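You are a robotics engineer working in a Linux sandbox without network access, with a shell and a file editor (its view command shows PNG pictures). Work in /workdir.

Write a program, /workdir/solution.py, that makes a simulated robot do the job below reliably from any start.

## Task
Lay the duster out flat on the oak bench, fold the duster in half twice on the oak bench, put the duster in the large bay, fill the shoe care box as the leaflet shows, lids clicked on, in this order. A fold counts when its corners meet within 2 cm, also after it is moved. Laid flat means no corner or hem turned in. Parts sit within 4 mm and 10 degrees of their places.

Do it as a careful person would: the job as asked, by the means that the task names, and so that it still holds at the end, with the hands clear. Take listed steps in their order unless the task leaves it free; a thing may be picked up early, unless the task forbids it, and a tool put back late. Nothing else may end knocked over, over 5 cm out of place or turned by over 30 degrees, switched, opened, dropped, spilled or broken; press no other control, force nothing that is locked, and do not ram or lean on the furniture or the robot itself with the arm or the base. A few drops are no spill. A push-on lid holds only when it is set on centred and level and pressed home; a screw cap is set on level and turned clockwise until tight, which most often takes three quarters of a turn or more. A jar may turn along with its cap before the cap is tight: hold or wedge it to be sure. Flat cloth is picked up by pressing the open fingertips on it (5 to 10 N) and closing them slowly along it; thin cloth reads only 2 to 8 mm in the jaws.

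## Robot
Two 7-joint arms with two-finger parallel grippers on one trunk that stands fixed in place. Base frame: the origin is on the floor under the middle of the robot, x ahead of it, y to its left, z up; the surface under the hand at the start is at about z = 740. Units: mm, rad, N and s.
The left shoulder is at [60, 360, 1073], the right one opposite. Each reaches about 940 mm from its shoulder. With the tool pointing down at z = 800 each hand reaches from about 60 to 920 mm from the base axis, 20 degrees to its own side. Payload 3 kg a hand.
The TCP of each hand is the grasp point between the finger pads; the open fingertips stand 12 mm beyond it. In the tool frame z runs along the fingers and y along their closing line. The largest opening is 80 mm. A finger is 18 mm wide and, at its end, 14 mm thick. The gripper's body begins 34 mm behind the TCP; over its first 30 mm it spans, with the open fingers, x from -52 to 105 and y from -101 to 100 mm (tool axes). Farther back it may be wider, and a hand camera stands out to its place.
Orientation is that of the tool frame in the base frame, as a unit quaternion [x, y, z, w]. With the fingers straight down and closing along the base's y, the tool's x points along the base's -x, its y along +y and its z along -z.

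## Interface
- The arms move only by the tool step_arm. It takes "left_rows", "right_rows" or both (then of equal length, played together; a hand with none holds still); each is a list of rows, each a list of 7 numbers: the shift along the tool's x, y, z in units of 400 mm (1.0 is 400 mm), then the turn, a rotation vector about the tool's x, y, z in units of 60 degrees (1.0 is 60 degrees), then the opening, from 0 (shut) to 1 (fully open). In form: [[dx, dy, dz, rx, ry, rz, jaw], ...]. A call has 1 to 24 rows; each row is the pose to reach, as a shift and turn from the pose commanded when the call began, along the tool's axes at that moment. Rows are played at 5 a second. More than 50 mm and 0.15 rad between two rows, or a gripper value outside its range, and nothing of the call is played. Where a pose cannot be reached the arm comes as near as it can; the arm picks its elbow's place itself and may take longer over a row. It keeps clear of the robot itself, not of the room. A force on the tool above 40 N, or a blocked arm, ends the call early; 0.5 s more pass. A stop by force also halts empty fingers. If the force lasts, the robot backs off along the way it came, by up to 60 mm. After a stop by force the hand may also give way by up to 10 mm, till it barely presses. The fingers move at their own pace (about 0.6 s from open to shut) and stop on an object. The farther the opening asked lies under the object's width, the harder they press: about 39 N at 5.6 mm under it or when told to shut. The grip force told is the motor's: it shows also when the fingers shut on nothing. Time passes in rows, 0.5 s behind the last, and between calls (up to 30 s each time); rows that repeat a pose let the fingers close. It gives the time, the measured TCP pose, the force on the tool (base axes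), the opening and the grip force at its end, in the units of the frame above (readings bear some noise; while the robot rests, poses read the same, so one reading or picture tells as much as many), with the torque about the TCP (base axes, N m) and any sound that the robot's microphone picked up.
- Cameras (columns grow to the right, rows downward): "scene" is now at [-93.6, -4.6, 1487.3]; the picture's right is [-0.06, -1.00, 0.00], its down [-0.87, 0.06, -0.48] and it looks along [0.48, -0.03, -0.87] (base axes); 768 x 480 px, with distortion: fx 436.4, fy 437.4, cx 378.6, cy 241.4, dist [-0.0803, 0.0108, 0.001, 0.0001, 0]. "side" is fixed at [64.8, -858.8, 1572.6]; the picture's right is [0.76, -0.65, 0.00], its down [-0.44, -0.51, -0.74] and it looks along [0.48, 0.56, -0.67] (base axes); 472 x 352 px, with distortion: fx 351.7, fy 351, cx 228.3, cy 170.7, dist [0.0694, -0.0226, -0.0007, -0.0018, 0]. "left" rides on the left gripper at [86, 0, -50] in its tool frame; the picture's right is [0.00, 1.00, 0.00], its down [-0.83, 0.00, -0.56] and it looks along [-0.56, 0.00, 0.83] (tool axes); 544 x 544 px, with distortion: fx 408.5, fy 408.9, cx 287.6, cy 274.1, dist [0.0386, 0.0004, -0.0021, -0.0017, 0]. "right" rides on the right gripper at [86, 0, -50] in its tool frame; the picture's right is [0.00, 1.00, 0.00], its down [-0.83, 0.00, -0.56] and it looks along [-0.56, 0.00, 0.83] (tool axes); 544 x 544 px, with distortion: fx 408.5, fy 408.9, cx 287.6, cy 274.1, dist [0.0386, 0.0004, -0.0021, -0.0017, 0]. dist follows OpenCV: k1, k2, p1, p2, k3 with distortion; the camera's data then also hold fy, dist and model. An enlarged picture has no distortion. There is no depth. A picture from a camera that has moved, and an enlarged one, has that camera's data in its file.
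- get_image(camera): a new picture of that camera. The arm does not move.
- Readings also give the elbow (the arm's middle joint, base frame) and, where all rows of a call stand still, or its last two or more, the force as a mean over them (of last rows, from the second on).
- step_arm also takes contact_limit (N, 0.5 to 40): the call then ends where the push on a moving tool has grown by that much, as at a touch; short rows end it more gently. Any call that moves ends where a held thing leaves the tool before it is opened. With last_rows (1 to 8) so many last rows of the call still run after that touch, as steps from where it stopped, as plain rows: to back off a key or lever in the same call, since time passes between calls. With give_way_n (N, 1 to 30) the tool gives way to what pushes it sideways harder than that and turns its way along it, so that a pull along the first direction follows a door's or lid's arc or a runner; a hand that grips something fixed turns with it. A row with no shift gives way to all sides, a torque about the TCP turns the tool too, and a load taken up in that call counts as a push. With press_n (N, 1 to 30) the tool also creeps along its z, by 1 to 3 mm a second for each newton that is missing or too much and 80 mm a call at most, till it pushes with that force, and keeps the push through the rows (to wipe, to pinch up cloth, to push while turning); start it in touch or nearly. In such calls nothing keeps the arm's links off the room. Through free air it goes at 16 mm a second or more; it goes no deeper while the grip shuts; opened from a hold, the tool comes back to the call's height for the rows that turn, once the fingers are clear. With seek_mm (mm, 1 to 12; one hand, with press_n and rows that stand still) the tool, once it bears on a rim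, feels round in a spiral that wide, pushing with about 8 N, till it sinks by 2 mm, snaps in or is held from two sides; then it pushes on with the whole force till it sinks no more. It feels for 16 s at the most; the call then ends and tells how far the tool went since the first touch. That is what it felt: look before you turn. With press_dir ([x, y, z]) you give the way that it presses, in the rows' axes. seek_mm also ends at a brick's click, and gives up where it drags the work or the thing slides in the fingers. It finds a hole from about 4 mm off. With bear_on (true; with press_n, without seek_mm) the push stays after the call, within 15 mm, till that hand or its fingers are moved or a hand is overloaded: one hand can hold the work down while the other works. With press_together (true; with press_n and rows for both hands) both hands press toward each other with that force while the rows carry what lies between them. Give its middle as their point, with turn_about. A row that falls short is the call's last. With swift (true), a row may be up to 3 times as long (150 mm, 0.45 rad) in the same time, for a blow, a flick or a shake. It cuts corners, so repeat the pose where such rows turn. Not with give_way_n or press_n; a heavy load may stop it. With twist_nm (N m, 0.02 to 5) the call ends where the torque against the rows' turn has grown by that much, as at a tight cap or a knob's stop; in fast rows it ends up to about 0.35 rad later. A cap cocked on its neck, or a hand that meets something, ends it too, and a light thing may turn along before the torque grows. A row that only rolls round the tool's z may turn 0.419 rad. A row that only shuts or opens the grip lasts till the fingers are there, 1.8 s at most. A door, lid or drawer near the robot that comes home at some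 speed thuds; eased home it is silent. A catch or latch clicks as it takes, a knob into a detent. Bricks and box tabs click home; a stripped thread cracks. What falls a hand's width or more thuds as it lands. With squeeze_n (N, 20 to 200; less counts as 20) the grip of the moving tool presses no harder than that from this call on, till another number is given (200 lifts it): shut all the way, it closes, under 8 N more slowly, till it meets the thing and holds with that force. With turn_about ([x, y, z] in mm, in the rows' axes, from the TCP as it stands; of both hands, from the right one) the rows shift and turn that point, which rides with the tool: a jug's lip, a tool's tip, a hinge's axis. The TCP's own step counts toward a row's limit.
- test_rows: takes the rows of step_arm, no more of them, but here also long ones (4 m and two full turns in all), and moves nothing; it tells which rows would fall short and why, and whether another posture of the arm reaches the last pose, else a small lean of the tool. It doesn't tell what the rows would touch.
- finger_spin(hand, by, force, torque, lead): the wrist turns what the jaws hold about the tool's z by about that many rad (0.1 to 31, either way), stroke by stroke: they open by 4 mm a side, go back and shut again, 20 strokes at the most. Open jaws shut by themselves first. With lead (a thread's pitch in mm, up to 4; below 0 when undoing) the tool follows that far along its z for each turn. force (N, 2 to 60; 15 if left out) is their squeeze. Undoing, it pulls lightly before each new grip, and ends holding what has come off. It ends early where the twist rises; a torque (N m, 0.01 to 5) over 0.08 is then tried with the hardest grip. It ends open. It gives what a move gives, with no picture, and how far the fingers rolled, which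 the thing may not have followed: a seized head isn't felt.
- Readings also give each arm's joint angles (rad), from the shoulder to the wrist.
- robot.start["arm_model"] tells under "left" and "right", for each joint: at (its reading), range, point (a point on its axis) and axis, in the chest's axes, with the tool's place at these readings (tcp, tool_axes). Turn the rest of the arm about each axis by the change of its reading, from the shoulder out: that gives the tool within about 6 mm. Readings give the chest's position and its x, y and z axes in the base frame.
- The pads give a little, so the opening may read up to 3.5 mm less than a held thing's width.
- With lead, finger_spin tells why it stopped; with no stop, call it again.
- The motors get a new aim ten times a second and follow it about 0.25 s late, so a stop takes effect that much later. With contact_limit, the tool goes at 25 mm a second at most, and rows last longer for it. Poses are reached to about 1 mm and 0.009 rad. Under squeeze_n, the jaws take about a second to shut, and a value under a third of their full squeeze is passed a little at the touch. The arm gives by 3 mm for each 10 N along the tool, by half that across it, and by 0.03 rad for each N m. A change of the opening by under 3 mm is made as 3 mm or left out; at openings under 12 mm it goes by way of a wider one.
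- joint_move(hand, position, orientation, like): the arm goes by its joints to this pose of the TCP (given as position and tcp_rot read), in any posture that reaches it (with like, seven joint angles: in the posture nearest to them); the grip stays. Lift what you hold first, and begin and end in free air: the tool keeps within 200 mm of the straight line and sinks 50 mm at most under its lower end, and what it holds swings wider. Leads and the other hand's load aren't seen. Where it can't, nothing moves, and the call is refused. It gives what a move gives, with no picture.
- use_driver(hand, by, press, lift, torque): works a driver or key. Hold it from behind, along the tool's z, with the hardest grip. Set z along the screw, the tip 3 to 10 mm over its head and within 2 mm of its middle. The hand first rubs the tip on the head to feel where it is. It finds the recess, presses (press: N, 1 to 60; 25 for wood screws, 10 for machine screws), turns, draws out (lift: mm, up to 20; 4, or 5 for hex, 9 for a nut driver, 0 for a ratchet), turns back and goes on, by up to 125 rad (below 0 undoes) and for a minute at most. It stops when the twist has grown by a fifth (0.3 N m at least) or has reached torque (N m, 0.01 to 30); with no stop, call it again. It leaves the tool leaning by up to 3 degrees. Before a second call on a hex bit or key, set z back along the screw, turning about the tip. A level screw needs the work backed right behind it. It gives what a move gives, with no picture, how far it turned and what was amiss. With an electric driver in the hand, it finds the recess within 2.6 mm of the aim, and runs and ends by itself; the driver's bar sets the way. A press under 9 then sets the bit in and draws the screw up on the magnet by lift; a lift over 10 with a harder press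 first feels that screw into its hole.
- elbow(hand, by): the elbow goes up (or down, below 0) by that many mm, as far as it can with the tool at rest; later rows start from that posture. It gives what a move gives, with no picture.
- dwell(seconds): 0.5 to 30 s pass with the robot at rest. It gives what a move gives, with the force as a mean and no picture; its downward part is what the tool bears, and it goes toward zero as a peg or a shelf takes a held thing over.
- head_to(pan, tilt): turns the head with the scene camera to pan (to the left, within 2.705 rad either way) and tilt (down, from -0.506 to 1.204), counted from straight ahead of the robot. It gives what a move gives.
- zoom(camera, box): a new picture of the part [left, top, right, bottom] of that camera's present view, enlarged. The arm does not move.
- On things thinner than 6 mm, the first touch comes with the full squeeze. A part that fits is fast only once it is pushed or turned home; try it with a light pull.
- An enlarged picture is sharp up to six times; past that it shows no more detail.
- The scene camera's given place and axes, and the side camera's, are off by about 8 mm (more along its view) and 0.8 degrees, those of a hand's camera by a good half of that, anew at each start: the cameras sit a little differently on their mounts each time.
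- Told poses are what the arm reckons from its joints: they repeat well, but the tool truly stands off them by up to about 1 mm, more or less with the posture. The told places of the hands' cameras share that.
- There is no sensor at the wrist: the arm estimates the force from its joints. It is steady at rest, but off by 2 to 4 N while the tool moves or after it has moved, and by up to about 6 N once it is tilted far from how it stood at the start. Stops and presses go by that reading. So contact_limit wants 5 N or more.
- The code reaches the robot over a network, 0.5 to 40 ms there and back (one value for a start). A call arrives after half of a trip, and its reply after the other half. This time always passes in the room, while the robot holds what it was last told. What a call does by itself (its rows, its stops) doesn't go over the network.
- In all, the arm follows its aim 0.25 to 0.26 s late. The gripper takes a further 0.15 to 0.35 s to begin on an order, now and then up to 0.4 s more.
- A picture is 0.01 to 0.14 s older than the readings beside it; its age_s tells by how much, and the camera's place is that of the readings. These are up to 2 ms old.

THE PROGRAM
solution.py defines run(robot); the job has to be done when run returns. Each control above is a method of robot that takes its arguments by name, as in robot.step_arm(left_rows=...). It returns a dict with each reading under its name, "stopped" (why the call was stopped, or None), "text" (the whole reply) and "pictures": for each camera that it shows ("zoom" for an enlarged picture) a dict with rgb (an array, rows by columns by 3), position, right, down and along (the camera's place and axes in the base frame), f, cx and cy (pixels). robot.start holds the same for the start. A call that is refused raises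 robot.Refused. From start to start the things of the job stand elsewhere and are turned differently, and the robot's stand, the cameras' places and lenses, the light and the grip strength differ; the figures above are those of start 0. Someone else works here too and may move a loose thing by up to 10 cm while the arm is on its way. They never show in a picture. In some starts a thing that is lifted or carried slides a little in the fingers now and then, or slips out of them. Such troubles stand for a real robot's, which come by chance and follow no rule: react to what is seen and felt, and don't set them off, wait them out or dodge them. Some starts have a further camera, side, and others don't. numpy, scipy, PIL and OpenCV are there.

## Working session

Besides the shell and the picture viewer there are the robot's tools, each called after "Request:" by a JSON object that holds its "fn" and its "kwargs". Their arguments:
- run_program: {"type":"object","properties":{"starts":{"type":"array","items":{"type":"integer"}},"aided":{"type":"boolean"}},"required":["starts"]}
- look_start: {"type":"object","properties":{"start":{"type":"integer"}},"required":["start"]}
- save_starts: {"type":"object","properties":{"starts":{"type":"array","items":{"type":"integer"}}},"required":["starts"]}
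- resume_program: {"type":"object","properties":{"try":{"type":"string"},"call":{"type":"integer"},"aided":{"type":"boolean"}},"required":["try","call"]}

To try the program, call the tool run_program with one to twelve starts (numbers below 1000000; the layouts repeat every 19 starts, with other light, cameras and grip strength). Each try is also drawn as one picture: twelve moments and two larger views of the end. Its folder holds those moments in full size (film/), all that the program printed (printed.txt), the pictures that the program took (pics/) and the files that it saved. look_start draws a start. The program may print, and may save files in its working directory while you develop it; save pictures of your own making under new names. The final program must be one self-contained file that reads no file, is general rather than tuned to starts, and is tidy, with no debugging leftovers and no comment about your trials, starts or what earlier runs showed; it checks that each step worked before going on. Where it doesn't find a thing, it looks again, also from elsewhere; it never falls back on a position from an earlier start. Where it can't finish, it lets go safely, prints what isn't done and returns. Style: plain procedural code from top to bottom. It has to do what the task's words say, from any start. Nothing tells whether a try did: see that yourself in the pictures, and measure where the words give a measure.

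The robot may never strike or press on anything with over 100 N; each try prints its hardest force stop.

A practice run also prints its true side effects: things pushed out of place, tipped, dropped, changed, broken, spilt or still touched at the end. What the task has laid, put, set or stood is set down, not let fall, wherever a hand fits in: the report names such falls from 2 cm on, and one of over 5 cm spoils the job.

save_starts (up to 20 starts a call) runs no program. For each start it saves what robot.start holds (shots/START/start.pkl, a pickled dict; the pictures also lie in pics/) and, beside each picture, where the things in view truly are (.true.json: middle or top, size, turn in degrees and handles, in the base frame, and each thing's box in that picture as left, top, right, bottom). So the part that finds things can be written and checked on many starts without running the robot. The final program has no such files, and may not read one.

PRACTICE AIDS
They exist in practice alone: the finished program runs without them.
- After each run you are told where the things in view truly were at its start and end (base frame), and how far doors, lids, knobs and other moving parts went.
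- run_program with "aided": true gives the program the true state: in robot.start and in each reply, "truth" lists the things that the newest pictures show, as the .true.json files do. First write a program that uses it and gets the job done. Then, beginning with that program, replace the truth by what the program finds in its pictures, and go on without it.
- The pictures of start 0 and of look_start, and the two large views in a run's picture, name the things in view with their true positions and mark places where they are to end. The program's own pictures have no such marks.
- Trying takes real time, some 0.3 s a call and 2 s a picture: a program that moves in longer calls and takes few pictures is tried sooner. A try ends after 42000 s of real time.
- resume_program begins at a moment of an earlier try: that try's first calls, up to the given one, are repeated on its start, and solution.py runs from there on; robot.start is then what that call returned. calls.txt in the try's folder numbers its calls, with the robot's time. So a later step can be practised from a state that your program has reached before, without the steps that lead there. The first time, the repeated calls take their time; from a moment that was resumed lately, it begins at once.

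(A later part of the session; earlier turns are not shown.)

```bash
cd /workdir && cat src/d_work.py dev/hook.py dev/y1.py dev/build.sh dev/lg.sh
```

```text
# ---------------------------------------------------------------- handling the duster

def has_cloth(hand):
    return now.jaw[hand] == 0 and opening(hand) > 0.6


def carry(ways, step=45.0):
    """A move with cloth in the hands."""
    go(ways, step)
    if any(not has_cloth(hand) or np.linalg.norm(position(hand) - way[-1][0]) > 15 for hand, way in ways.items()):
        raise Stuck('the duster slipped or caught')


def rolled(turn, way, degrees):
    """The rotation with the finger on the side of a bearing raised."""
    return Rot.from_rotvec(np.radians(degrees) * unit(way + 90)) * turn


def drawn_back(p, turn):
    """The rotation, tipped so that the wrist stays clear of the trunk."""
    return Rot.from_rotvec([0, np.arcsin(np.clip((380 - p[0]) / 210, 0, 0.65)), 0]) * turn


def touch_down(grips, jaw, height):
    travel({hand: [(at(p, BENCH + 60), turn, jaw)] for hand, (p, turn) in grips.items()})
    go({hand: [(at(p, BENCH + height), None, None)] for hand, (p, _) in grips.items()}, step=25)


def pinched(hands, thickest):
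    """Whether all these hands have a hem; if not, they let go again."""
    if any(now.reading[hand + '_gripper_force'] < 25 for hand in hands):
        stay(hands, 2, 0, squeeze_n=60)
    note('pinched', [(hand, position(hand), opening(hand)) for hand in hands])
    if all(0.6 < opening(hand) < thickest for hand in hands):
        return rise(hands, 4)
    let_fall(hands, 40)
    return False


def pinch(grips):
    """Presses the open fingertips on the cloth and closes them along it."""
    touch_down(grips, 40, 16)
    play({hand: [(position(hand), now.turn[hand], jaw) for jaw in (40, 40, 40, 0)] for hand in grips},
         press_n=7, squeeze_n=60)
    return pinched(list(grips), 14)


def pinch_from_outside(grips, way):
    """Pinches two layers without shifting them: the finger on the cloth stands still, the other one comes in."""
    touch_down(grips, 44, 18)
    start = {hand: position(hand) for hand in grips}
    steps = [(44, 0)] * 2 + [(jaw, 44 - jaw - lag) for jaw in np.linspace(44, 12, 7) for lag in (16 / 3, 0)][1:]
    steps += [(0, 32)] * 2
    while steps:
        if play({hand: [(at(start[hand] - 0.55 * shift * unit(way), position(hand)[2]), now.turn[hand], jaw)
                        for jaw, shift in steps] for hand in grips}, press_n=7, squeeze_n=60):
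            break
        steps = [step for step in steps[1:] if step[0] < max(opening(hand) for hand in grips) - 1][:-1]
    return pinched(list(grips), 14)


def let_fall(hands, jaw, wipe=np.zeros(3), lift=100):
    """Opens the fingers on the bench, strokes the hem down if told to, and rises."""
    play({hand: [(position(hand), now.turn[hand], jaw)] * 2
          + [(position(hand) + wipe * t, now.turn[hand], jaw) for t in (0.2, 0.4, 0.6, 0.8, 1) if wipe.any()]
          + [(position(hand) + wipe + lift * t * UP, now.turn[hand], jaw) for t in (0.2, 0.6, 1)] for hand in hands})


def stroke_down(hands, wipe):
    """Opens the fingers, lays the standing hem forward with the rear one and presses out its crease."""
    play({hand: [(position(hand) + wipe * t, now.turn[hand], 36) for t in (0, 0, 0.25, 0.5, 0.75, 1)] for hand in hands})
    stay(hands, 4, press_n=7)


def work_place():
    """The middle of the far hem of a duster that is spread between the box and the tray."""
    right, left = placed(BOX_RIM[:, :3], now.box)[:, 1].max() + 165, now.tray[:, 1].min() - 180
    x = min(now.edge + 305, max(660, now.edge + 285), now.leaflet[:, 0].min() - 100)
    return np.array([x, min(max(40, right), left), BENCH])


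def raised_tip(hand, first, tip):
    """A tip of the outline in a first picture, found again by a hand's camera and placed at its true height."""
    pic = picture(hand)
    note_keep(hand[0], pic)
    rim = outline(pic, tip.at, 110)
    best, least = None, 7.0
    for other in tips(rim) if rim is not None else []:
        slopes = [(view['at'] - t.at) / (view['at'][2] - t.at[2]) for view, t in ((first, tip), (pic, other))]
        gap, closing = other.at - tip.at, slopes[0] - slopes[1]
        height = np.clip(gap @ closing / (closing @ closing + 0.02), 0, 25)
        miss = np.linalg.norm(gap - height * closing)
        if miss < least and abs(wrap(other.inward - tip.inward)) < 40:
            other.at = other.at + height * slopes[1]
            other.inward += wrap(tip.inward - other.inward) / 2
            best, least = other, miss
    note_corner('tip %s %s' % (best and _fmt([least, best.inward, *best.hems]), _fmt([tip.flaw, tip.inward])), (best or tip).at)
    return best


def take_corner(hand, way, across):
    """Pinches the corner that sticks out farthest along a bearing: across its first hem, or else by its point."""
    for deeper in (0, 2, 4, 0):
        pic, rim = look_at_duster()
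        found = [tip for tip in tips(rim) if tip.flaw < 6] or tips(rim)
        if not found:
            break
        tip = max(found, key=lambda tip: tip.at @ unit(way) - 5 * tip.flaw)
        turn = facing(tip.inward + (-45 if across else 90))
        travel({hand: [(at(tip.at, BENCH + 160), turn, 40)]})
        travel({hand: [(at(tip.at, BENCH + 105), None, None)]})
        tip = raised_tip(hand, pic, tip)
        if tip is not None and across:
            heading = tip.hems[0] - 8
            if pinch({hand: (tip.at + 14 * unit(heading) + (11 + deeper) * unit(heading + 90), facing(heading))}):
                return
        elif tip is not None and pinch({hand: (tip.at + (11 + deeper) * unit(tip.inward), facing(tip.inward + 90))}):
            return
        park(hand)
    raise Stuck('no corner of the duster could be picked up')


def lay_out(headings):
    """Hangs the duster from two corners, pulls their hem taut and draws it over the bench's edge onto the bench."""
    far, y, _ = work_place()

    def held_at(x, half, z):
        return {hand: (p, drawn_back(p, facing(headings[hand])), None)
                for hand in HANDS for p in [np.array([x, y + SIDE[hand] * half, BENCH + z])]}

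    x = now.edge + 130
    carry(together({hand: (position(hand) + 120 * UP, None, None) for hand in HANDS},
                   held_at(x, 92, 355), held_at(x, 107, 355)), 38)
    go(together(held_at(x, 146, 355)), step=10, contact_limit=7)
    half = apart(position('left'), position('right')) / 2 - 3
    note('span', 2 * half + 6)
    way = [(now.edge - 25, 355), (now.edge - 25, 245), (now.edge + 30, 160), (now.edge + 110, 90), (far - 60, 55), (far, 22)]
    carry(together(*(held_at(x, half, z) for x, z in way)), 32)
    let_fall(HANDS, 36)
    now.duster = np.array([far - 135, y, BENCH])


def smooth_corner(hand, way):
    """Presses down the ridge that a hand has left beneath it in a hem which faces along a bearing."""
    p, out = at(position(hand), BENCH), unit(way)
    go({hand: [(p + 11 * out + z * UP, None, 0) for z in (50, 30)]})
    go({hand: [(p + 5 * out + 24 * UP, None, None), (p + out + 14 * UP, None, None)]}, step=4)
    stay([hand], 3, press_n=6)
    move(hand, p + 110 * UP, jaw=60)


def spread_duster():
    """Lays the duster out flat and gives its outline."""
    take_corner('left', -45, across=False)
    p = position('left')
    carry({'left': [(p + 70 * UP, None, None), (at(p + [30, 155, 0], BENCH + 110), facing(-70), None)]}, 35)
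    take_corner('right', -105, across=True)
    lay_out({'left': 68, 'right': 65})
    smooth_corner('right', -25)
    park(*HANDS)
    flat = folded_as(DUSTER, DUSTER, 2)
    if flat is None:
        raise Stuck('the duster does not lie flat')
    return flat


def fold_across(flat):
    """Folds the left half onto the right one, with one hand behind the other, and gives the strip's outline."""
    near_right, far_right, far_left, near_left = flat.corners
    way = bearing(far_left - near_left)
    ahead, right = unit(way), unit(way - 90)
    far, near = HANDS if apart(SHOULDER['left'], far_right) < apart(SHOULDER['right'], far_left) + 15 else HANDS[::-1]
    corners, sign = {far: far_left, near: near_left}, {far: -1, near: 1}
    for deeper in (0, 3, 5):
        travel({hand: [(at(p, BENCH + 140), leaned(hand, p, facing(way)), 40)] for hand, p in corners.items()})
        seen = {hand: corner_seen(hand, p, (way - 90, way + 90 - 90 * sign[hand]), 4, 45) for hand, p in corners.items()}
        if any(p is None for p in seen.values()):
            raise Stuck('the duster is not where it was')
        if pinch({hand: (p + (13 + deeper) * right + 15 * sign[hand] * ahead, None) for hand, p in seen.items()}):
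            break
    else:
        raise Stuck("the duster's hem could not be picked up")

    # The pinch has drawn the whole duster to the left, and the hem falls forward as it is stroked down.
    way = bearing(far_right - near_right)
    ahead, right = unit(way), unit(way - 90)
    ends = {near: near_right + 11 * ahead - 39 * right}
    ends[far] = ends[near] + (apart(position(far), position(near)) + 6) * ahead - 8 * right
    carry({hand: [(p, leaned(hand, p, facing(way)), None) for t in np.linspace(0, 1, 17)[1:]
                  for p in [at(position(hand) * (1 - t) + end * t, BENCH + 15 + 6 * t + 105 * abs(np.sin(np.pi * t)) ** 0.9)]]
           for hand, end in ends.items()})
    if startno() & 2:
        stroke_down(HANDS, 33 * right - 2 * UP)
        rise(HANDS, 90)
    else:
        let_fall(HANDS, 36, 50 * right - 2 * UP)
    move(near, position(near) + [0, SIDE[near] * (250 if near == 'left' else 100), 0])
    park(*HANDS)
    strip = folded_as(DUSTER, DUSTER / 2 - 2, 4)
    if strip is None:
        raise Stuck('the first fold is not even')
    return strip


def fold_along(strip):
    """Lifts the strip by its far end, lays half of it backwards, puts that end on the other and gives the outline."""
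    way = strip.yaw
    corners = {'right': strip.corners[1], 'left': strip.corners[2]}
    turns = {hand: facing(way - 90 * SIDE[hand], 10) for hand in HANDS}
    for deeper in (0, 2, 4):
        middle = (corners['left'] + corners['right']) / 2
        travel({hand: [(at(middle + 56 * unit(way + 90 * SIDE[hand]) - 12 * unit(way), BENCH + 140), turns[hand], 44)]
                for hand in HANDS})
        corners = {hand: corner_seen(hand, p, (way + 180, way - 90 * SIDE[hand])) for hand, p in corners.items()}
        if any(p is None for p in corners.values()):
            raise Stuck('the duster is not where it was')
        width = apart(*corners.values())
        margin = {'right': min(22, width - 112)}
        margin['left'] = width - 105 - margin['right']
        note('width', width)
        if pinch_from_outside({hand: (p - (14 + deeper) * unit(way) + margin[hand] * unit(way - 90 * SIDE[hand]),
                                      rolled(turns[hand], way, 2)) for hand, p in corners.items()}, way):
            break
    else:
        raise Stuck("the duster's end could not be picked up")
    note_cloth('pinched2')
    half = apart(position('left'), position('right')) / 2 - 1

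    def held_at(middle, z, way=0.0):
        return {hand: (p, drawn_back(p, facing(way - 90 * SIDE[hand], 10)), None)
                for hand in HANDS for p in [at(middle + half * unit(way + 90 * SIDE[hand]), BENCH + z)]}

    middle, top, ahead = (position('left') + position('right')) / 2, work_place() + [20, 0, 0], unit(0)
    carry(together(held_at(middle, 90, way), held_at(middle - 70 * ahead, 210, way),
                   held_at(middle - 70 * ahead, 305, way), *[held_at(top, 305)] * 5), 35)
    note('hang', opening('left'), opening('right'))
    way = [(0, 290), (60, 260), (130, 205), (200, 150), (245, 125), (190, 122), (140, 108), (115, 101)]
    carry(together(*(held_at(top - back * ahead, z) for back, z in way)), 25)
    free = corner_seen('right', top + [-35, 5 - width / 2, 0], (90, 180))
    if free is None:
        raise Stuck("the duster's free end does not lie straight")
    middle, end = (position('left') + position('right')) / 2, free + [-26, margin['right'] + 4 + half, 0]
    carry(together(*(held_at(middle * (1 - t) + end * t, 24 + 77 * np.cos(np.pi / 2 * t) ** 0.9)
                     for t in np.linspace(0, 0.9999, 8)[1:])))
    if startno() & 1:
        stroke_down(HANDS, 33 * ahead)
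    else:
        let_fall(HANDS, 36, lift=55)
        stay(HANDS, 1, 0)
        go({hand: [(at(position(hand) + [-2, 0, 0], BENCH + 52), None, None), (at(position(hand) + 7 * ahead, BENCH + 34), None, None)] for hand in HANDS}, step=20)
        go({hand: [(at(position(hand), BENCH + 20), None, None)] for hand in HANDS}, step=8)
        stay(HANDS, 3, press_n=7)
    note('pressed', position('right') - free, [opening(hand) for hand in HANDS])
    go({hand: [(position(hand) + 60 * UP, None, None), (position(hand) + [0, 30 * SIDE[hand], 90], None, 80)] for hand in HANDS})
    park(*HANDS)
    now.duster = free + [-70, 70, 0]
    packet = folded_as(DUSTER / 2, DUSTER / 2 + 2, 8)
    if packet is None:
        raise Stuck('the second fold is not even')
    return packet


def slide_duster(packet, goal, turn):
    """Slides and turns the folded duster on the bench under two fingertips."""
    heading = 25 - turn / 2
    travel({'right': [(at(packet.middle, BENCH + 110), facing(heading), 80)]})
    move('right', at(packet.middle, BENCH + 25), step=30)
    p, rows = position('right'), min(20, int(max(abs(turn) / 6, apart(packet.middle, goal) / 18)) + 2)
    play({'right': [(p + at(goal - packet.middle, 0) * t, facing(heading + turn * min(1, t / 0.85)), 80)
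                    for t in np.r_[0, 0, np.linspace(0, 1, rows + 1)]]}, press_n=6)
    rise(['right'], 70)
    park('right')
    now.duster = goal


def stow_duster(packet):
    """Slides the folded duster beside the bay, its fold toward it, and draws it in over the wall by that fold."""
    look_at_bench()
    bay, yaw = placed(BAY, now.box)[0], now.box[3]
    slant = next((s for s in range(0, 20) if (bay + 222 * unit(yaw + s + 90))[0] + 76 * np.abs(unit(yaw + s)).sum()
                  < now.leaflet[:, 0].min() - 12), 20)
    start, facing_way = bay + 222 * unit(yaw + slant + 90), yaw + slant + 90
    note('slant', slant, start)
    for _ in range(3):
        if apart(packet.middle, start) < 12 and abs(facing_way - packet.yaw) < 7:
            break
        slide_duster(packet, start, facing_way - packet.yaw)
        packet = folded_as(DUSTER / 2, DUSTER / 2 + 2, 8, facing_way)
        if packet is None:
            raise Stuck('the folded duster has come apart')

    fold, way = (packet.corners[0] + packet.corners[3]) / 2, packet.yaw
    for deeper in (0, 2, 4):
        travel({'right': [(at(fold, BENCH + 120), facing(way - 90), 30)]})
        pic = picture('right')
        note_keep('r', pic)
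        rim = outline(pic, fold, 110, 8)
        line = None if rim is None else hem(rim, fold, way + 90, -45, 45)
        if line is None:
            raise Stuck('the duster is not where it was')
        note('spine', crossing(line, (fold, unit(way))) - fold, bearing(line[1]) - way - 90)
        fold = crossing(line, (fold, unit(way)))
        touch_down({'right': (fold + (8 + deeper) * unit(way), rolled(facing(way - 90), way + 180, 3))}, 30, 20 - deeper / 2)
        stay(['right'], 2, 0, squeeze_n=60)
        if pinched(['right'], 14):
            break
    else:
        raise Stuck('the folded duster could not be picked up')
    way = [(105, 75, 1), (50, 75, 1), (5, 57, 0.7), (-46, 41, 0.3), (-66, 29, 0)]
    carry({'right': [(at(position('right') - 10 * unit(facing_way), BENCH + 50), facing(yaw + slant), None)]
           + [(at(bay + y * unit(yaw + slant * share + 90), BENCH + z), facing(yaw + slant * share), None)
              for y, z, share in way]}, 22)
    let_fall(['right'], 30)
    park('right')
    now.duster = bay
    packet = folded_as(DUSTER / 2, DUSTER / 2 + 2, 14, yaw + 90)
    note('in bay', packet and placed(packet.corners - bay, [0, 0, 0, -yaw])[:, :2])


import os, re, sys, time, json, pickle, traceback
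_log = open('log.txt', 'w')
_t0 = time.time()
NAME = {'tin': 'polish tin', 'lid': 'polish lid', 'brush': 'shining brush', 'dauber': 'polish dauber'}
def _fmt(x):
    if isinstance(x, np.ndarray): x = x.tolist()
    if isinstance(x, (float, np.floating)): return ('%.2f' if abs(x) < 1 else '%.1f') % x
    if isinstance(x, (list, tuple)): return '[' + ','.join(_fmt(v) for v in x) + ']'
    return str(x)
def note(*a):
    _log.write('%d|%.0f ' % (_dev.calls, _dev.time) + ' '.join(_fmt(x) for x in a) + '\n'); _log.flush()
_dev = SimpleNamespace(calls=0, time=0, truth=[], pics=0)
def startno():
    m = re.search(r'start(\d+)', os.getcwd())
    return int(m.group(1)) if m else int(os.environ.get('MOCK', 0))
def true_things(name): return [x for x in _dev.truth if x['name'] == NAME.get(name, name)]
def truth(kind, near):
    t = true_things(kind)
    if not t: return ''
    t = min(t, key=lambda x: apart(x['centre'], near))
    return 'true-est ' + _fmt([t['centre'][0] - near[0], t['centre'][1] - near[1], t['foot_top_z'][1] - near[2]]) + ' tilt %s' % t['tilt']
class _Wrap:
    def __init__(s, robot): s._r = robot; s.start = robot.start; s.Refused = robot.Refused
    def __getattr__(s, name):
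        def call(**kw):
            r = getattr(s._r, name)(**kw); _dev.calls += 1; _dev.time = r.get('time', _dev.time)
            if r.get('pictures'):
                _dev.pics += 1
                t = r.get('truth'); _dev.truth = (t['things'] if isinstance(t, dict) else t) or []
            elif name != 'test_rows':
                extra = [l for l in r['text'].split('\n') if l and not l.startswith(('left_', 'right_', 'time', 'chest', 'head', 'left joints', 'right joints', 'stops so far')) and 'as much as was asked' not in l]
                if extra: note('  TEXT', ' / '.join(e[:230] for e in extra))
            return r
        return call
def note_save():
    pickle.dump({k: v for k, v in vars(now).items() if k not in ('robot', 'reading')}, open('state_%03d.pkl' % _dev.calls, 'wb'))
def _load(robot, f):
    vars(now).update(pickle.load(open('/workdir/runs/' + f, 'rb'))); now.robot, now.reading = robot, robot.start
def _begin(robot):
    now.robot, now.reading = robot, robot.start
    now.turn = {hand: rotation(hand) for hand in HANDS}; now.jaw = {hand: 80 for hand in HANDS}
    now.mount = {camera: np.zeros(6) for camera in ('left', 'right', 'scene')}
def note_keep(name, pic):
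    d = {k: v for k, v in pic.items() if isinstance(k, str)}; d['truth'] = _dev.truth
    pickle.dump(d, open('my_%03d%s.pkl' % (_dev.calls, name), 'wb'))
def note_corner(tag, p):
    d = true_things('duster')
    if not d: return note('corner', tag, p)
    c = np.array(d[0]['own_corners']); near = [i for i in range(4) if apart(c[i], p) < 40]
    note('corner', tag, p, 'true-est', ['c%d' % i + _fmt((c[i] - p).round().astype(int)) for i in near])
def _cloth():
    d = true_things('duster')
    if not d: return ''
    c = np.array(d[0]['own_corners']); pairs = [(i, j) for i in range(4) for j in range(i)]
    far = max(np.linalg.norm(c[i] - c[j]) for i, j in pairs)
    if far < 60: return 'SPREAD %.0f' % far + _fmt(placed(c[:3] - c[3], [0, 0, 0, -_dev.yaw]).round().astype(int)) + ' c3 ' + _fmt(c[3].astype(int))
    if d[0]['lies_open'] < 0.6 and apart(c[0], c[3]) < 70: return 'FOLD1 ' + _fmt((c[0] - c[3]).astype(int)) + _fmt((c[1] - c[2]).astype(int)) + _fmt(c[[3, 2]].astype(int))
    return 'OPEN %s ' % d[0]['lies_open'] + _fmt(c.astype(int))
_dev.yaw = 0
def note_sheet(s):
    if s is not None: _dev.yaw = s.yaw
    note('sheet', s and (s.sides.round().astype(int), 'stray', s.stray, 'yaw', s.yaw, s.middle.astype(int)), _cloth())
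def note_cloth(tag):
    note_keep('d', close_up(now.duster, 240)); note(tag, _cloth())
_run = globals().get('run')
def print(*a): note('PRINT', *a)
def run(robot):
    try: (globals().get('main') or _run)(_Wrap(robot))
    except Exception:
        note(traceback.format_exc())
    note('END real', time.time() - _t0)
def main(robot):
    try:
        _begin(robot); survey(); note('edge', now.edge, now.leaflet, work_place()); note_save()
        flat = spread_duster(); note_save()
        strip = fold_across(flat); note_save()
        packet = fold_along(strip); note_save()
        stow_duster(packet); note_save()
    except Stuck as e: note('STUCK', e)
    robot.head_to(pan=2.6, tilt=0)
#!/bin/bash
# usage: dev/build.sh [extra experiment file]
cd /workdir; cat src/[a-z]_*.py dev/hook.py $@ > solution.py; python3 -m py_compile solution.py && echo built
#!/bin/bash
# usage: lg.sh run pattern [width]
for d in $(ls -d /workdir/runs/$1_start* | sort -V); do echo "== ${d##*_}"; grep -E "$2" $d/log.txt | sed -E 's/\.0+\b//g; s/^[0-9]*\|[0-9]* //' | cut -c1-${3:-170}; done
```

```bash
cd /workdir && cat src/e_parts.py; dev/lg.sh 046 'corner|pinched|sheet|width|STUCK|pressed' 200 | head -150
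```

```text
# ---------------------------------------------------------------- the parts

def obstacles(but):
    """Points on the tops of the tray's rim and of all parts but one."""
    points = [now.tray]
    for (kind, colour), pose in now.parts.items():
        if (kind, colour) != but:
            rim = frame(-60, 60, -19, 19, 0, 20) if kind == 'brush' else ring(PARTS[kind].width / 2 + 0.5, 0)
            points.append(placed(rim[:, :3], pose))
    return np.vstack(points)


def clearance(p, heading, jaw, points):
    """How far an upright gripper stays from points on the tops of things."""
    x, y, z = placed(points - p, [0, 0, 0, -heading]).T
    blocks = ((-9, 9, jaw / 2, jaw / 2 + 14, -12), (-11, 11, jaw / 2, jaw / 2 + 22, 10), (-105, 52, 0, 101, 34))
    return min(np.max([x0 - x, x - x1, y0 - abs(y), abs(y) - y1, z0 - z], axis=0).min() for x0, x1, y0, y1, z0 in blocks)


def measure(hand, kind, pose, reach, rise=0):
    """A part's pose in a new picture of a hand's camera, or None if it is not near the guess."""
    pic = picture(hand)
    pose = np.array(pose, float)
    if kind == 'dauber':
        pose[3] = bearing(pose[:3] - pic['at'])
    found, score = fit(pic, PARTS[kind].edges, pose, (reach, reach, rise, 6 * (kind == 'brush')))
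    note('measure', hand, kind, found, 'moved', found - pose, score, truth(kind, found))
    return found if score > 0.3 else None


def grip_point(kind, pose, shift=0.0):
    return pose[:3] + shift * unit(pose[3]) + (12 - PARTS[kind].depth) * UP


def pick(hand, name, heading=None, pitch=0.0):
    kind = name[0]
    part, pose, shift = PARTS[kind], now.parts[name], 0.0
    jaw = part.width + (12 if kind != 'dauber' else 16)
    if heading is None:
        points = obstacles(name)
        if kind == 'brush':
            options = [(wrap(pose[3] + h, 0), s) for h in (0, 180) for s in (0, -10, 10, -20, 20)]
        else:
            options = [(h, 0) for h in range(-75, 76, 5)]
        heading, shift = max(options, key=lambda o: min(clearance(grip_point(kind, pose, o[1]), o[0], jaw, points), 9)
                             - 0.01 * abs(o[0]) - 0.03 * abs(o[1]))
        note('heading', heading, shift, clearance(grip_point(kind, pose, shift), heading, jaw, points))
    turn = facing(heading, pitch)
    hover = grip_point(kind, pose, shift) + 85 * UP
    travel({hand: [(at(position(hand), max(position(hand)[2], hover[2])), None, None), (hover, turn, jaw)]})
    pose = measure(hand, kind, pose, 10)
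    if kind == 'brush':
        turn = facing(wrap(pose[3], heading, 180))
    p = grip_point(kind, pose, shift)
    move(hand, p + 25 * UP, turn)
    move(hand, p)
    settle(hand)
    set_jaws(hand, 0)
    note('gripped', hand, opening(hand), position(hand) - p, now.reading[hand + '_contact_force'])
    now.parts[name] = pose
    return pose[:3] - position(hand)


def fetch(name, relay):
    """The left hand brings a part from the tray to where the right hand reaches it."""
    kind = name[0]
    part = PARTS[kind]
    offset = pick('left', name)
    start, turn = position('left'), rotation('left')
    lift = {'tin': 30, 'lid': 25, 'brush': 25, 'dauber': 40}[kind] + 40
    top = at(relay, BENCH + part.height)
    go({'left': [(start + lift * UP, None, None), (at(top - offset, start[2] + lift), None, None), (top - offset + 12 * UP, None, None)]})
    note('carried', opening('left'))
    settle('left')
    move('left', top - offset - 0.3 * UP, step=5)
    set_jaws('left', part.width + 16)
    now.parts[name] = np.r_[top, now.parts[name][3]]
    travel({'left': [(position('left') + 60 * UP, None, None), ([480, 330, BENCH + 170], facing(0), None)]})


def look_at_box():
    pic = picture('right')
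    box, score = fit(pic, BOX, now.box, (3, 3, 0, 1.5))
    note('box', box, box - now.box, score)
    now.box = box
    return pic


def stow(name):
    kind, colour = name
    part = PARTS[kind]
    pitch = 35.0 if kind == 'dauber' else 0.0
    heading = {'brush': wrap(now.parts[name][3], 90, 180), 'dauber': 30}.get(kind, now.box[3] + 36)
    offset = rotation('right').inv().apply(0 * UP)
    offset = pick('right', name, heading, pitch)
    offset = rotation('right').inv().apply(offset)
    measure('right', kind, now.parts[name], 3, 3)
    if kind == 'brush':
        heading = now.box[3] + 90
    turn = facing(heading, pitch)
    local = {'tin': now.wells.get(colour), 'lid': now.wells.get(colour), 'brush': TROUGH, 'dauber': now.holes.get(colour)}[kind]
    height = {'tin': 29, 'lid': 31, 'brush': 45, 'dauber': 98}[kind]
    top = at(placed(local, now.box)[0], BENCH + height)
    p = top - turn.apply(offset)
    over = at(p, BENCH + 36 + 12 + part.height - turn.apply(offset)[2]) + 25 * UP
    go({'right': [(at(position('right'), over[2]), None, None), (over, turn, None)]})
    held = np.r_[position('right') + rotation('right').apply(offset), heading]
    measure('right', kind, held, 3, 3)
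    sink = {'tin': 8, 'lid': 8, 'brush': 14, 'dauber': 28}[kind]
    move('right', p + (sink + 5) * UP)
    settle('right')
    move('right', p - 1.0 * UP, step=3, contact_limit=7)
    note('lowered', position('right') - p, now.reading['right_contact_force'])
    if position('right')[2] - p[2] > 3.5 and kind != 'lid':
        play({'right': [(position('right'), rotation('right'), 0)] * 3}, press_n=9, seek_mm=4,
             press_dir=rotation('right').inv().apply(-UP).tolist())
        note('sought', position('right') - p, now.reading['right_contact_force'])
        move('right', at(position('right'), p[2] - 1), step=3, contact_limit=7)
        note('lowered', position('right') - p, now.reading['right_contact_force'])
    if kind == 'lid':
        play({'right': [(position('right'), rotation('right'), 0)] * 6}, press_n=30)
        note('pressed', position('right') - p, now.reading['right_contact_force'])
    set_jaws('right', part.width + (5 if kind in ('tin', 'lid') else 10))
    move('right', position('right') + 30 * UP)
    travel({'right': [(at(placed([80, 0, 0], now.box)[0], BENCH + 150 + 40 * (kind == 'dauber')), facing(now.box[3] + 20), 80)]})
    look_at_box()
    now.parts[name] = np.r_[top, heading]
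    measure('right', kind, now.parts[name], 4, 5)
== start96
STUCK the left hand does not get where it should
== start97
corner tip [3.3,147.1,131.9,-174.3] [2.1,135.5] [602.5,-22.6,758.1] true-est [c0[2,-4,-1]]
pinched [[left,[593.5,-16.6,757],1.9]]
corner tip [1.4,111.7,63,159.8] [1.5,111.9] [557.4,-40.7,742] true-est [c3[-1,1,-1]]
pinched [[right,[556.5,-22,753.9],2.4]]
sheet [[298,296,293,295],stray,7,yaw,1.9,[525,39,742]] OPEN 1 [[671,187,743],[380,179,741],[385,-115,749],[676,-93,741]]
corner left [671.4,193.9,742] true-est [c0[0,-7,1]]
corner right [379.9,178.3,742] true-est [c1[0,1,-1]]
pinched [[left,[657.7,179.2,754.2],2.4],[right,[395.5,167,754.1],2.4]]
sheet [[296,152,300,139],stray,7.6,yaw,3.1,[518,-29,744]] FOLD1 [-11,-15,14][7,-4,13][[672,-75,741],[380,-98,744]]
corner right [673.7,-80.6,742] true-est [c0[-13,-9,13],c3[-2,6,-1]]
corner left [661.3,54.3,742] true-est []
width 135.4
pinched [[right,[641.9,-59.5,757.4],3.8],[left,[631.7,42.2,755.2],3.6]]
pinched2 FOLD1 [-16,-11,22][7,-3,13][[642,-73,745],[383,-97,744]]
STUCK the duster's free end does not lie straight
== start98
corner tip [1,144.8,128.5,-175.5] [0.95,133.2] [602.9,-124.2,759] true-est [c0[1,-3,-2]]
pinched [[left,[594.3,-117.5,755.9],1.9]]
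corner tip [1.2,107.6,58.3,155.4] [1.5,108.3] [540,-139.3,742] true-est [c3[-1,0,-1]]
pinched [[right,[540.9,-120.8,753.6],2.4]]
sheet [[296,295,292,296],stray,5.8,yaw,-0.69,[529,-5,742]] OPEN 0.98 [[680,136,741],[390,139,741],[382,-155,748],[675,-149,741]]
corner left [681.5,138.9,742] true-est [c0[-1,-3,-1]]
corner right [389.8,139.8,742] true-est [c1[0,-1,-1]]
pinched [[left,[666.9,125.4,753.8],2.4],[right,[406.1,127.1,753.8],2.4]]
sheet [[302,147,295,146],stray,14.6,yaw,-2.4,[522,-74,744]] FOLD1 [-9,-10,19][-4,10,13][[672,-140,741],[380,-143,744]]
corner right [673.2,-141.2,742] true-est [c0[-10,-9,18],c3[-1,1,-1]]
corner left [672.1,-12.2,742] true-est []
width 129
pinched [[right,[643.1,-120.9,755.3],3.5],[left,[640.1,-21.1,754.6],3.5]]
pinched2 FOLD1 [-3,-28,28][-4,11,13][[643,-129,741],[383,-144,744]]
corner right [639,-83.2,742] true-est [c1[-13,0,-1],c2[0,6,-1]]
pressed [-18.7,22.4,16] [0,0]
sheet [[147,161,151,150],stray,11.2,yaw,-1.9,[565,-13,748]] SPREAD 28[[-9,-20,17],[-15,-8,0],[-1,-1,0]] c3 [641,-75,741]
sheet [[156,172,145,164],stray,10.6,yaw,74.6,[629,-137,748]] SPREAD 29[[-11,-20,18],[-15,-8,0],[-3,-2,0]] c3 [706,-80,741]
pinched [[right,[611.8,-203,760.8],3.2]]
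sheet None SPREAD 28[[-10,-18,15],[-3,-1,-2],[1,1,-2]] c3 [651,-301,751]
== start99
corner tip [4.3,148,131.5,-173.2] [1.6,136.9] [552.9,-71.7,758.1] true-est [c0[1,-5,-1]]
pinched [[left,[544.2,-66.2,754.9],1.7]]
corner tip [1.3,111.7,63.4,162.5] [1.9,110.5] [518,-92,742] true-est [c3[-1,0,-1]]
pinched [[right,[516.9,-73.5,753.9],2.4]]
sheet [[300,297,292,297],stray,6.3,yaw,-0.17,[479,26,742]] OPEN 0.98 [[629,167,741],[340,172,741],[333,-122,747],[626,-114,741]]
corner left [629.8,173.9,742] true-est [c0[-1,-7,-1]]
corner right [340.3,172,742] true-est [c1[0,0,-1]]
pinched [[left,[615.6,159.3,752.8],2.4],[right,[356.3,160.4,754],2.4]]
sheet [[305,157,301,142],stray,7.8,yaw,-0.05,[472,-50,744]] FOLD1 [-11,-21,12][-3,7,15][[625,-103,741],[331,-120,743]]
corner right [626.8,-113.4,742] true-est [c0[-13,-11,11],c3[-2,10,-1]]
corner left [621.1,29,742] true-est []
width 142.6
pinched [[right,[595.8,-90.6,755.8],3.4],[left,[589.8,11.5,754],5.1]]
pinched2 FOLD1 [-8,-31,13][0,3,14][[608,-97,741],[336,-115,744]]
corner right [585.1,-50.3,742] true-est [c1[-6,-1,-1]]
pressed [7.9,27.8,14.1] [36,36]
sheet [[161,158,160,184],stray,16.1,yaw,-8.3,[533,23,748]] OPEN 0.31 [[598,-57,747],[582,-54,741],[630,24,741],[508,57,763]]
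STUCK the second fold is not even
== start101
corner tip [2.1,147.2,131.7,-172.8] [0.85,135] [502.6,-74.2,758.2] true-est [c0[1,-3,-1]]
pinched [[left,[493.5,-68.8,756],1.8]]
corner tip [0.89,109,59.9,157.8] [1.8,109.2] [450.6,-91.5,742.1] true-est [c3[-1,-1,-1]]
pinched [[right,[450.3,-72.3,754.1],2.5]]
sheet [[296,294,287,293],stray,5.2,yaw,1.2,[432,36,742]] OPEN 0.98 [[579,181,741],[289,177,741],[288,-115,746],[580,-102,741]]
corner left [577.4,184.2,742] true-est [c0[2,-3,-1]]
corner right [288.5,178.5,742] true-est [c1[0,-2,-1]]
pinched [[left,[563.2,169.9,753.7],2.4],[right,[304.2,166.4,754],2.4]]
sheet [[297,148,298,143],stray,8.9,yaw,4.1,[427,-44,744]] FOLD1 [-4,-14,16][-2,10,13][[582,-89,741],[290,-127,744]]
corner right [585.6,-91.1,742] true-est [c0[-8,-12,15],c3[-4,2,-1]]
corner left [568.4,37.9,742] true-est []
width 130.2
pinched [[right,[553.2,-73.8,755.8],4.6],[left,[537.7,26.7,754.6],3]]
pinched2 FOLD1 [-9,-2,35][-2,9,13][[553,-87,742],[293,-125,744]]
corner right [536,-44.7,742] true-est [c1[-13,-1,-1],c2[1,17,-1]]
pressed [7,23.6,17.1] [35.9,36.2]
sheet [[160,164,143,150],stray,13.7,yaw,-2.6,[472,23,748]] SPREAD 32[[26,-17,10],[5,-13,-2],[18,11,-2]] c3 [520,-36,743]
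sheet [[153,154,143,163],stray,7.3,yaw,68.8,[566,-104,748]] SPREAD 32[[25,-18,7],[5,-12,-2],[18,11,-2]] c3 [638,-80,743]
pinched [[right,[546.6,-167.2,762.1],4.2]]
sheet [[163,163,148,156],stray,13.2,yaw,59.3,[483,-311,754]] SPREAD 40[[19,-27,15],[24,-10,-2],[27,9,0]] c3 [545,-300,751]
== start102
corner tip [3.1,148.7,133.3,-172.6] [1.9,137] [503.3,-122.9,759.4] true-est [c0[1,-4,-2]]
pinched [[left,[493.1,-117.8,756.2],1.8]]
corner tip [0.47,111.6,63.4,161.3] [1.9,110.8] [463.9,-142.6,743.1] true-est [c3[0,0,-2]]
pinched [[right,[463.1,-123.6,754.4],2.5]]
sheet [[297,293,292,295],stray,5.7,yaw,1.1,[432,0,742]] OPEN 0.99 [[580,144,742],[288,143,741],[288,-151,748],[577,-142,741]]
corner left [579.3,146.5,742] true-est [c0[1,-2,0]]
corner right [287.7,144.4,742] true-est [c1[0,-1,-1]]
pinched [[left,[563.7,133,753.6],2.3],[right,[303.9,131.3,754.2],2.4]]
sheet [[297,143,300,147],stray,9,yaw,0.45,[428,-66,744]] FOLD1 [-1,-4,17][-2,12,13][[577,-126,741],[287,-142,744]]
corner right [581,-123.1,742] true-est [c0[-5,-7,16],c3[-4,-3,-1]]
corner left [576.3,2.3,742] true-est []
width 125.5
pinched [[right,[549.2,-108.5,756.3],8.5],[left,[544.6,-7.1,754.9],3.6]]
pinched2 FOLD1 [7,-10,20][1,13,12][[551,-121,742],[290,-138,745]]
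corner right [536.6,-61.3,742] true-est [c1[-12,-2,-1],c2[-1,3,3]]
pressed [-18.7,18.3,16.6] [0,0]
sheet [[155,150,149,149],stray,11.1,yaw,6.3,[469,5,748]] SPREAD 27[[-15,-13,17],[-9,-11,-2],[3,-4,-2]] c3 [543,-49,743]
sheet [[159,163,152,161],stray,19.2,yaw,63.1,[566,-114,748]] SPREAD 35[[-26,-15,17],[-27,-11,0],[-16,-6,1]] c3 [656,-69,741]
pinched [[right,[534.9,-175.7,761.6],5.3]]
sheet None SPREAD 35[[-27,-17,13],[-1,0,-2],[-3,0,-1]] c3 [557,-285,751]
== start103
corner tip [3.9,144.4,124.7,-174] [1.7,133.5] [505.4,-123.7,755.9] true-est [c0[-1,-3,1]]
pinched [[left,[496.2,-117.6,755.5],1.8]]
corner tip [2.2,111.4,61.7,159.3] [1.6,112.4] [461.3,-142,742.8] true-est [c3[1,1,-2]]
pinched [[right,[460.7,-123.1,753.9],2.4]]
sheet [[297,296,290,299],stray,5.7,yaw,-0.46,[431,-16,742]] OPEN 0.99 [[580,127,741],[290,130,741],[284,-165,748],[576,-158,741]]
corner right [580.3,128.8,742] true-est [c0[0,-2,-1]]
corner left [289.2,129.5,742] true-est [c1[1,1,-1]]
pinched [[right,[565.3,116,753.9],2.3],[left,[304,115.6,753.7],2.3]]
sheet [[301,147,296,143],stray,11.3,yaw,-1,[424,-84,744]] FOLD1 [-7,-8,18][-5,13,14][[575,-145,741],[284,-155,743]]
corner right [571.9,-148.9,742] true-est [c0[-4,-4,17],c3[3,4,-1]]
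corner left [576.2,-15.8,742] true-est []
width 133.2
pinched [[right,[541.5,-126.3,755.5],3.7],[left,[544.7,-23.1,754.1],2.8]]
pinched2 FOLD1 [-8,-31,28][-4,13,15][[541,-134,743],[286,-153,743]]
STUCK the duster's free end does not lie straight
== start104
== start106
corner tip [0.94,147,128.9,-174.3] [2.2,136.6] [502.1,-175.5,759.5] true-est [c0[2,-2,-2]]
pinched [[left,[493.8,-169.7,757.1],2]]
corner tip [0.08,108.2,59,156.2] [1.4,108.7] [438.1,-189.5,745] true-est [c3[1,0,-4]]
pinched [[right,[438.1,-171.3,753.7],2.5]]
sheet [[300,288,291,296],stray,6.4,yaw,-3.1,[371,-50,742]] OPEN 0.98 [[527,88,747],[242,106,741],[221,-189,731],[510,-197,741]]
corner right [530.4,90.1,742] true-est [c0[-3,-2,5]]
corner left [238.6,104.9,742] true-est [c1[3,1,-1]]
pinched [[right,[514.3,78.5,753.6],2],[left,[252.9,89.4,753.9],2.5]]
sheet [[288,147,300,148],stray,7.2,yaw,-0.31,[359,-109,744]] FOLD1 [0,-4,6][-10,2,13][[503,-181,741],[229,-182,714]]
corner right [504.9,-181.5,742] true-est [c0[-2,-3,5],c3[-2,1,-1]]
corner left [508.2,-46.9,742] true-est []
width 134.7
pinched [[right,[474.2,-159,755.3],8.2],[left,[477.4,-55.7,755.7],11]]
pinched2 FOLD1 [4,-4,18][-9,3,11][[483,-177,742],[231,-179,715]]
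corner right [469.1,-140.5,742] true-est [c1[-30,14,-1],c2[-3,8,5]]
pressed [-18.3,26.3,15.7] [0,0]
sheet [[146,145,151,150],stray,2.5,yaw,-0.96,[396,-67,748]] SPREAD 37[[1,-3,7],[-33,10,0],[-4,6,0]] c3 [470,-139,741]
sheet [[149,148,149,161],stray,9.7,yaw,64.8,[559,-158,748]] SPREAD 39[[3,-2,7],[-33,11,0],[-4,7,0]] c3 [658,-125,741]
sheet [[149,148,150,161],stray,9.8,yaw,64.8,[569,-153,748]] SPREAD 39[[2,-2,7],[-34,11,0],[-5,6,0]] c3 [668,-119,741]
pinched [[right,[544.5,-212.9,761.3],5]]
sheet None SPREAD 13[[0,-3,7],[-9,2,-1],[2,5,-1]] c3 [572,-326,750]
== start107
corner tip [4,146.2,129.4,-173.4] [1.9,134.4] [504.4,-222.3,758.3] true-est [c0[0,-5,-1]]
pinched [[left,[494.5,-217,756.1],1.8]]
corner tip [1.9,111.7,63.4,159.8] [2.1,111.9] [454.7,-242.1,742] true-est [c3[-2,2,-1]]
pinched [[right,[453.3,-224.4,753.7],2.3]]
sheet [[296,297,297,297],stray,4.7,yaw,2.1,[425,-120,742]] OPEN 1 [[570,28,743],[278,17,741],[284,-277,747],[576,-257,741]]
corner right [571.9,30.2,742] true-est [c0[-2,-2,1]]
corner left [276.7,18,742] true-est [c1[1,-1,-1]]
pinched [[right,[559,16.8,753.5],2.6],[left,[293,4.4,754],2.6]]
sheet [[301,150,297,144],stray,11.6,yaw,0.41,[425,-192,744]] FOLD1 [-5,-14,15][-2,9,14][[575,-247,741],[284,-266,743]]
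corner right [577.9,-251.9,742] true-est [c0[-8,-9,14],c3[-3,5,-1]]
```

```bash
cd /workdir && cat dev/x13.py; echo ------; cat dev/xc.py | head -150; nproc; free -g
```

```text
STARTS = [0, 2, 3, 6, 9, 12, 13, 15]
CY = 40
def iron4(hang=65, inward=10):
    q = at(position('right'), 0); u = unit(hang - 90); ridge = q + 8 * u
    go({'right': [(at(ridge + 3 * u, 790), None, 0), (at(ridge + 3 * u, 770), None, 0)]})
    go({'right': [(at(ridge + (3 - 0.6 * inward) * u, 764), None, 0), (at(ridge + (3 - inward) * u, 754), None, 0)]}, step=4); still(3, ['right'], press_n=6)
    move('right', at(q, 850), jaw=60); return q
def main(robot):
    V = STARTS.index(startno()); lift = (105, 125, 145, 125)[(V + V // 4) % 4]; d, lean = ((18, 10), (15, 8))[V % 2]
    note('VARIANT', 'd', d, 'lift', lift)
    spread4(robot, -37, 65); q = iron4(); clear(); c = corners('b', 230); ironerr('after', q); away()
    K = first2(c, 1, short=20, dx=3); away(); c = corners('f', 200); note('ERR1', c[K[0]] - c[K[1]], c[K[2]] - c[K[3]])
    second2(c, K, 'right', d=d, ratio=0.55, lean=lean)
    away(); c = corners('i', 160); carry3(c, K, 1, 'A', lift)
------


def start_here(robot):
    _begin(robot)
    for hand in HANDS:
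        r = robot.start
        now.aim[hand] = (position(hand), rotation(hand), 0 if r[hand + '_gripper_force'] > 10 else min(80, r[hand + '_opening']))
def keep(name, pic):
    d = {k: v for k, v in pic.items() if isinstance(k, str)}; d['truth'] = _dev.truth
    pickle.dump(d, open(f'my_{name}.pkl', 'wb')); cv2.imwrite(f'my_{name}.png', pic['rgb'][:, :, ::-1])
def corners(name=None, radius=200):
    if not hasattr(now, 'view'):
        now.view = picture('scene'); d = true_things('duster')
        now.focus = d[0]['centre'] if d else [500, 0, 740]
    if name: keep(name, close_up(now.focus, radius))
    d = true_things('duster') if name else []
    for cam in ('scene', 'side', 'left', 'right'):
        if d: break
        try: picture(cam)
        except Exception: continue
        d = true_things('duster')
    c = np.array(d[0]['own_corners']); now.focus = d[0]['centre']
    note('CLOTH', name, c.astype(int), d[0]['lies_open'], d[0]['top_z'])
    return c
def both(f, hands=HANDS, **kw): return go({h: f(h) for h in hands}, **kw)
def still(n, hands=HANDS, jaw=None, **kw):
    return play({h: [(position(h), rotation(h), now.aim[h][2] if jaw is None else jaw)] * n for h in hands}, **kw)
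def status(tag, hands=HANDS):
    for h in hands: note(tag, h, position(h), 'F', now.reading[h + '_contact_force'], 'open', opening(h), now.reading[h + '_gripper_force'])
LAY = []
for B, bx, by, byaw, tr in [((645,-62),550,-412,-96,377),((745,-162),608,-490,-82,352),((745,38),679,-268,-98,355),((745,-62),629,-370,-105,354),((695,-12),599,-350,-97,331),((695,38),602,-311,-97,344),((645,-12),535,-346,-121,357),((645,-62),522,-345,-117,367),((645,-62),505,-391,-102,358),((695,38),609,-296,-121,366),((695,38),615,-304,-112,353),((645,-112),534,-382,-117,355),((645,-162),515,-475,-115,351),((695,-62),607,-409,-86,343),((645,-62),560,-389,-91,361),((795,-12),664,-274,-112,365),((645,-62),519,-372,-97,347),((695,-12),593,-347,-99,340),((695,38),563,-268,-100,375)]:
    a = np.radians(byaw + 90)
    LAY.append((B[0], B[1], by + 160 * abs(np.sin(a)) + 105 * np.cos(a), B[1] + tr - 120, bx, by, byaw))
def order(c):
    """near-left, far-left, far-right, near-right"""
    m = c.mean(0); return [int(np.argmax((c - m) @ unit(a))) for a in (135, 45, -45, -135)]
def flat(v): v = at(v, 0); return v / np.linalg.norm(v)
def pinch(where, hands, w=40., z=756, c=None, press=7):
    hands = list(hands)
    for k in range(3):
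        c = corners() if k or c is None else c
        t = {h: where(c, h, 3 * k) for h in hands}
        go({h: [(at(p, 815), R, w), (at(p, z), R, w)] for h, (p, R) in t.items()})
        play({h: [(position(h), rotation(h), w)] * 3 + [(position(h), rotation(h), 0)] for h in t}, press_n=press, squeeze_n=60)
        status('pinch%d' % k, t)
        hands = [h for h in t if not 0.6 < opening(h) < 14]
        if not hands: return
        play({h: [(position(h) + dz * UP, rotation(h), w) for dz in (3, 3, 3, 30, 60)] for h in hands})
    raise Stuck('no pinch')
def release(hands, u, wipe, z, w=36):
    play({h: [(position(h), rotation(h), w)] * 2 + [(at(position(h) + u * wipe * j / 5, z), rotation(h), w) for j in (1, 2, 3, 4, 5) if wipe]
          + [(at(position(h) + u * wipe, z + dz), rotation(h), w) for dz in (20, 60, 100)] for h in hands})
def back(p, turn): return Rot.from_rotvec([0, np.arcsin(np.clip((380 - p[0]) / 210, 0, 0.65)), 0]) * turn
def lay(yaw, span, zr=762):
    cy, edge, xf = now.cy, now.edge, now.xf
    up = {h: position(h) + 120 * UP for h in HANDS}; x0 = edge + 130
    both(lambda h: [(up[h], None, None), ([x0, cy + SIDE[h] * (span / 2 - 35), 1095], facing(yaw[h]), None), ([x0, cy + SIDE[h] * (span / 2 - 20), 1095], None, None)], step=38)
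    both(lambda h: [([x0, cy + SIDE[h] * (span / 2 + 18), 1095], None, None)], step=10, contact_limit=7)
    hw = (position('left')[1] - position('right')[1]) / 2 - 3
    note('span', span, 2 * hw + 6, [opening(h) for h in HANDS], [now.reading[h + '_contact_force'] for h in HANDS])
    way = [(edge - 25, 1095), (edge - 25, 985), (edge + 30, 900), (edge + 110, 830), (xf - 60, 795), (xf, zr)]
    both(lambda h: [(p, back(p, facing(yaw[h])), None) for x, z in way for p in [[x, cy + SIDE[h] * hw, z]]], step=32)
    status('laid'); release(HANDS, unit(0), 0, zr)
def arc(T, R, peak=105., z1=763., n=16):
    paths = {h: [] for h in T}
    for h in T:
        for t in np.linspace(0, 1, n + 1)[1:]:
            p = position(h) + (T[h] - position(h)) * t; p[2] = 755 + (z1 - 755) * t + peak * max(0, np.sin(np.pi * t)) ** 0.9
            paths[h].append((p, R[h], 0))
    play(paths); note('folded', [opening(h) for h in T])
def clear(hands=HANDS):
    both(lambda h: [(p, leaned(h, p, rotation(h)), None) for p in [[now.xf - 100, now.cy + SIDE[h] * 340, 960]]], hands)
def layout(robot):
    start_here(robot)
    Bx, By, yb, yt, bx, by, byaw = LAY[startno() % 19]
    now.cy = float(np.clip(globals().get("CY", 40), yb + 165, yt - 180)) if yt - yb > 345 else yt - 177
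    now.edge, now.xf, now.box = Bx - 395, Bx - 90, np.array([bx, by, BENCH, byaw + 90.])
def spread(robot):
    layout(robot); _dev.truth = robot.start['truth']['things'] if isinstance(robot.start['truth'], dict) else robot.start['truth']
    c = np.array(true_things('duster')[0]['own_corners'])
    now.reading = robot.head_to(pan=0.0, tilt=0.9); park(*HANDS); corners()
    move('left', at(c[0], 900), facing(-127))
    pinch(lambda c, h, e: (c[0] - (11 + e) * unit(-37), facing(-127)), ['left'], w=40, c=c)
    go({'left': [(position('left') + 70 * UP, None, None), (at(c[3] + [130, 170, 0], 850), facing(-70), None)]}, step=35)
    c = corners('a'); move('right', at(c[3], 900), facing(8))
    pinch(lambda c, h, e: (c[3] - (11 + e) * unit(-82), facing(8)), ['right'], c=c)
    lay({'left': -45, 'right': 45}, 255); clear()
    now.focus = [now.xf - 130, now.cy, 740]
    return corners('b', 230)
def relay(c, d):
    k = order(c); I = {'left': k[1], 'right': k[2]}
    def where(c, h, e):
        s = flat(c[I['left']] - c[I['right']]); u = unit(bearing(s) - 90)
        return c[I[h]] - (11 + e) * u - SIDE[h] * d * s, facing(-90 * SIDE[h])
    both(lambda h: [(at(where(c, h, 0)[0], 880), facing(-90 * SIDE[h]), None)])
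    pinch(where, HANDS, c=c)
    lay({'left': -90, 'right': 90}, 295 - 2 * d); clear()
    return corners('c', 230)
def spreads(c): 
    p = [(i, j) for i in range(4) for j in range(i)]
    return 'xy %.0f 3d %.0f' % (max(apart(c[i], c[j]) for i, j in p), max(np.linalg.norm(c[i] - c[j]) for i, j in p))
def trial(ways):
    rows = {}
    for h, way in ways.items():
        back = rotation(h).inv(); rows[h + '_rows'] = []
        p0, v0 = position(h), split(h, rotation(h))
        for p, turn in way:
            p, v = np.array(p, float), split(h, turn)
            for t in (1 / 3, 2 / 3, 1):
                rows[h + '_rows'].append([*(back.apply(p0 + (p - p0) * t - position(h)) / 400).tolist(), *((back * joined(v0 + (v - v0) * t)).as_rotvec() / np.radians(60)).tolist(), 0.5])
            p0, v0 = p, v
    return now.robot.test_rows(**rows)['text']
def pair(c, phi, half, z, lean=0):
    return {h: (at(c, z) + SIDE[h] * half * unit(phi), facing(phi + 90 + 90 * SIDE[h], lean)) for h in HANDS}
def zipped(*poses): return {h: [p[h] for p in poses] for h in HANDS}
def code(t): return '.' if 'every row is in reach' in t else 'M' if 'other arm' in t else 'r'
def push_pinch(hand, p, R, u, w, z, n=6, lead=1, press=7):
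    """closes with the inner finger (on the side of u) standing still"""
    go({hand: [(at(p, 815), R, w), (at(p, z), R, w)]})
    q = position(hand)
    play({hand: [(q, R, w)] * 3 + [(q + u * w / 2 * np.clip((j - lead) / n, 0, 1), R, w * max(0, 1 - j / n)) for j in range(1, n + lead + 1)]}, press_n=press, squeeze_n=60)
    status('pushpinch', [hand])
DRAPE = [(215, 902), (178, 874), (135, 850), (80, 815), (30, 782), (0, 764)]
def drape(end, phi, v, lean):
    half = apart(position('left'), position('right')) / 2
    up = {h: (at(position(h), 925), rotation(h)) for h in HANDS}; mid = (position('left') + position('right')) / 2
    phi0 = bearing(position('left') - position('right'))
    poses = [up] + [pair(mid + (end - DRAPE[0][0] * v - mid) * t, phi0 + (phi - phi0) * t, half, 925, lean * t) for t in ((.25, .5, .75, 1) if abs(phi - phi0) > 20 else (1,))]
    go({h: [(*p[h], None) for p in poses] for h in HANDS}, step=35)
    yield
    go({h: [(*pair(end - d * v, phi, half, z, lean)[h], None) for d, z in DRAPE] for h in HANDS}, step=22)
    status('draped'); release(HANDS, v, 0, 764, 30)
    yield
2
               total        used        free      shared  buff/cache   available
Mem:               3           0           3           0           0           3
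Swap:              0           0           0
```

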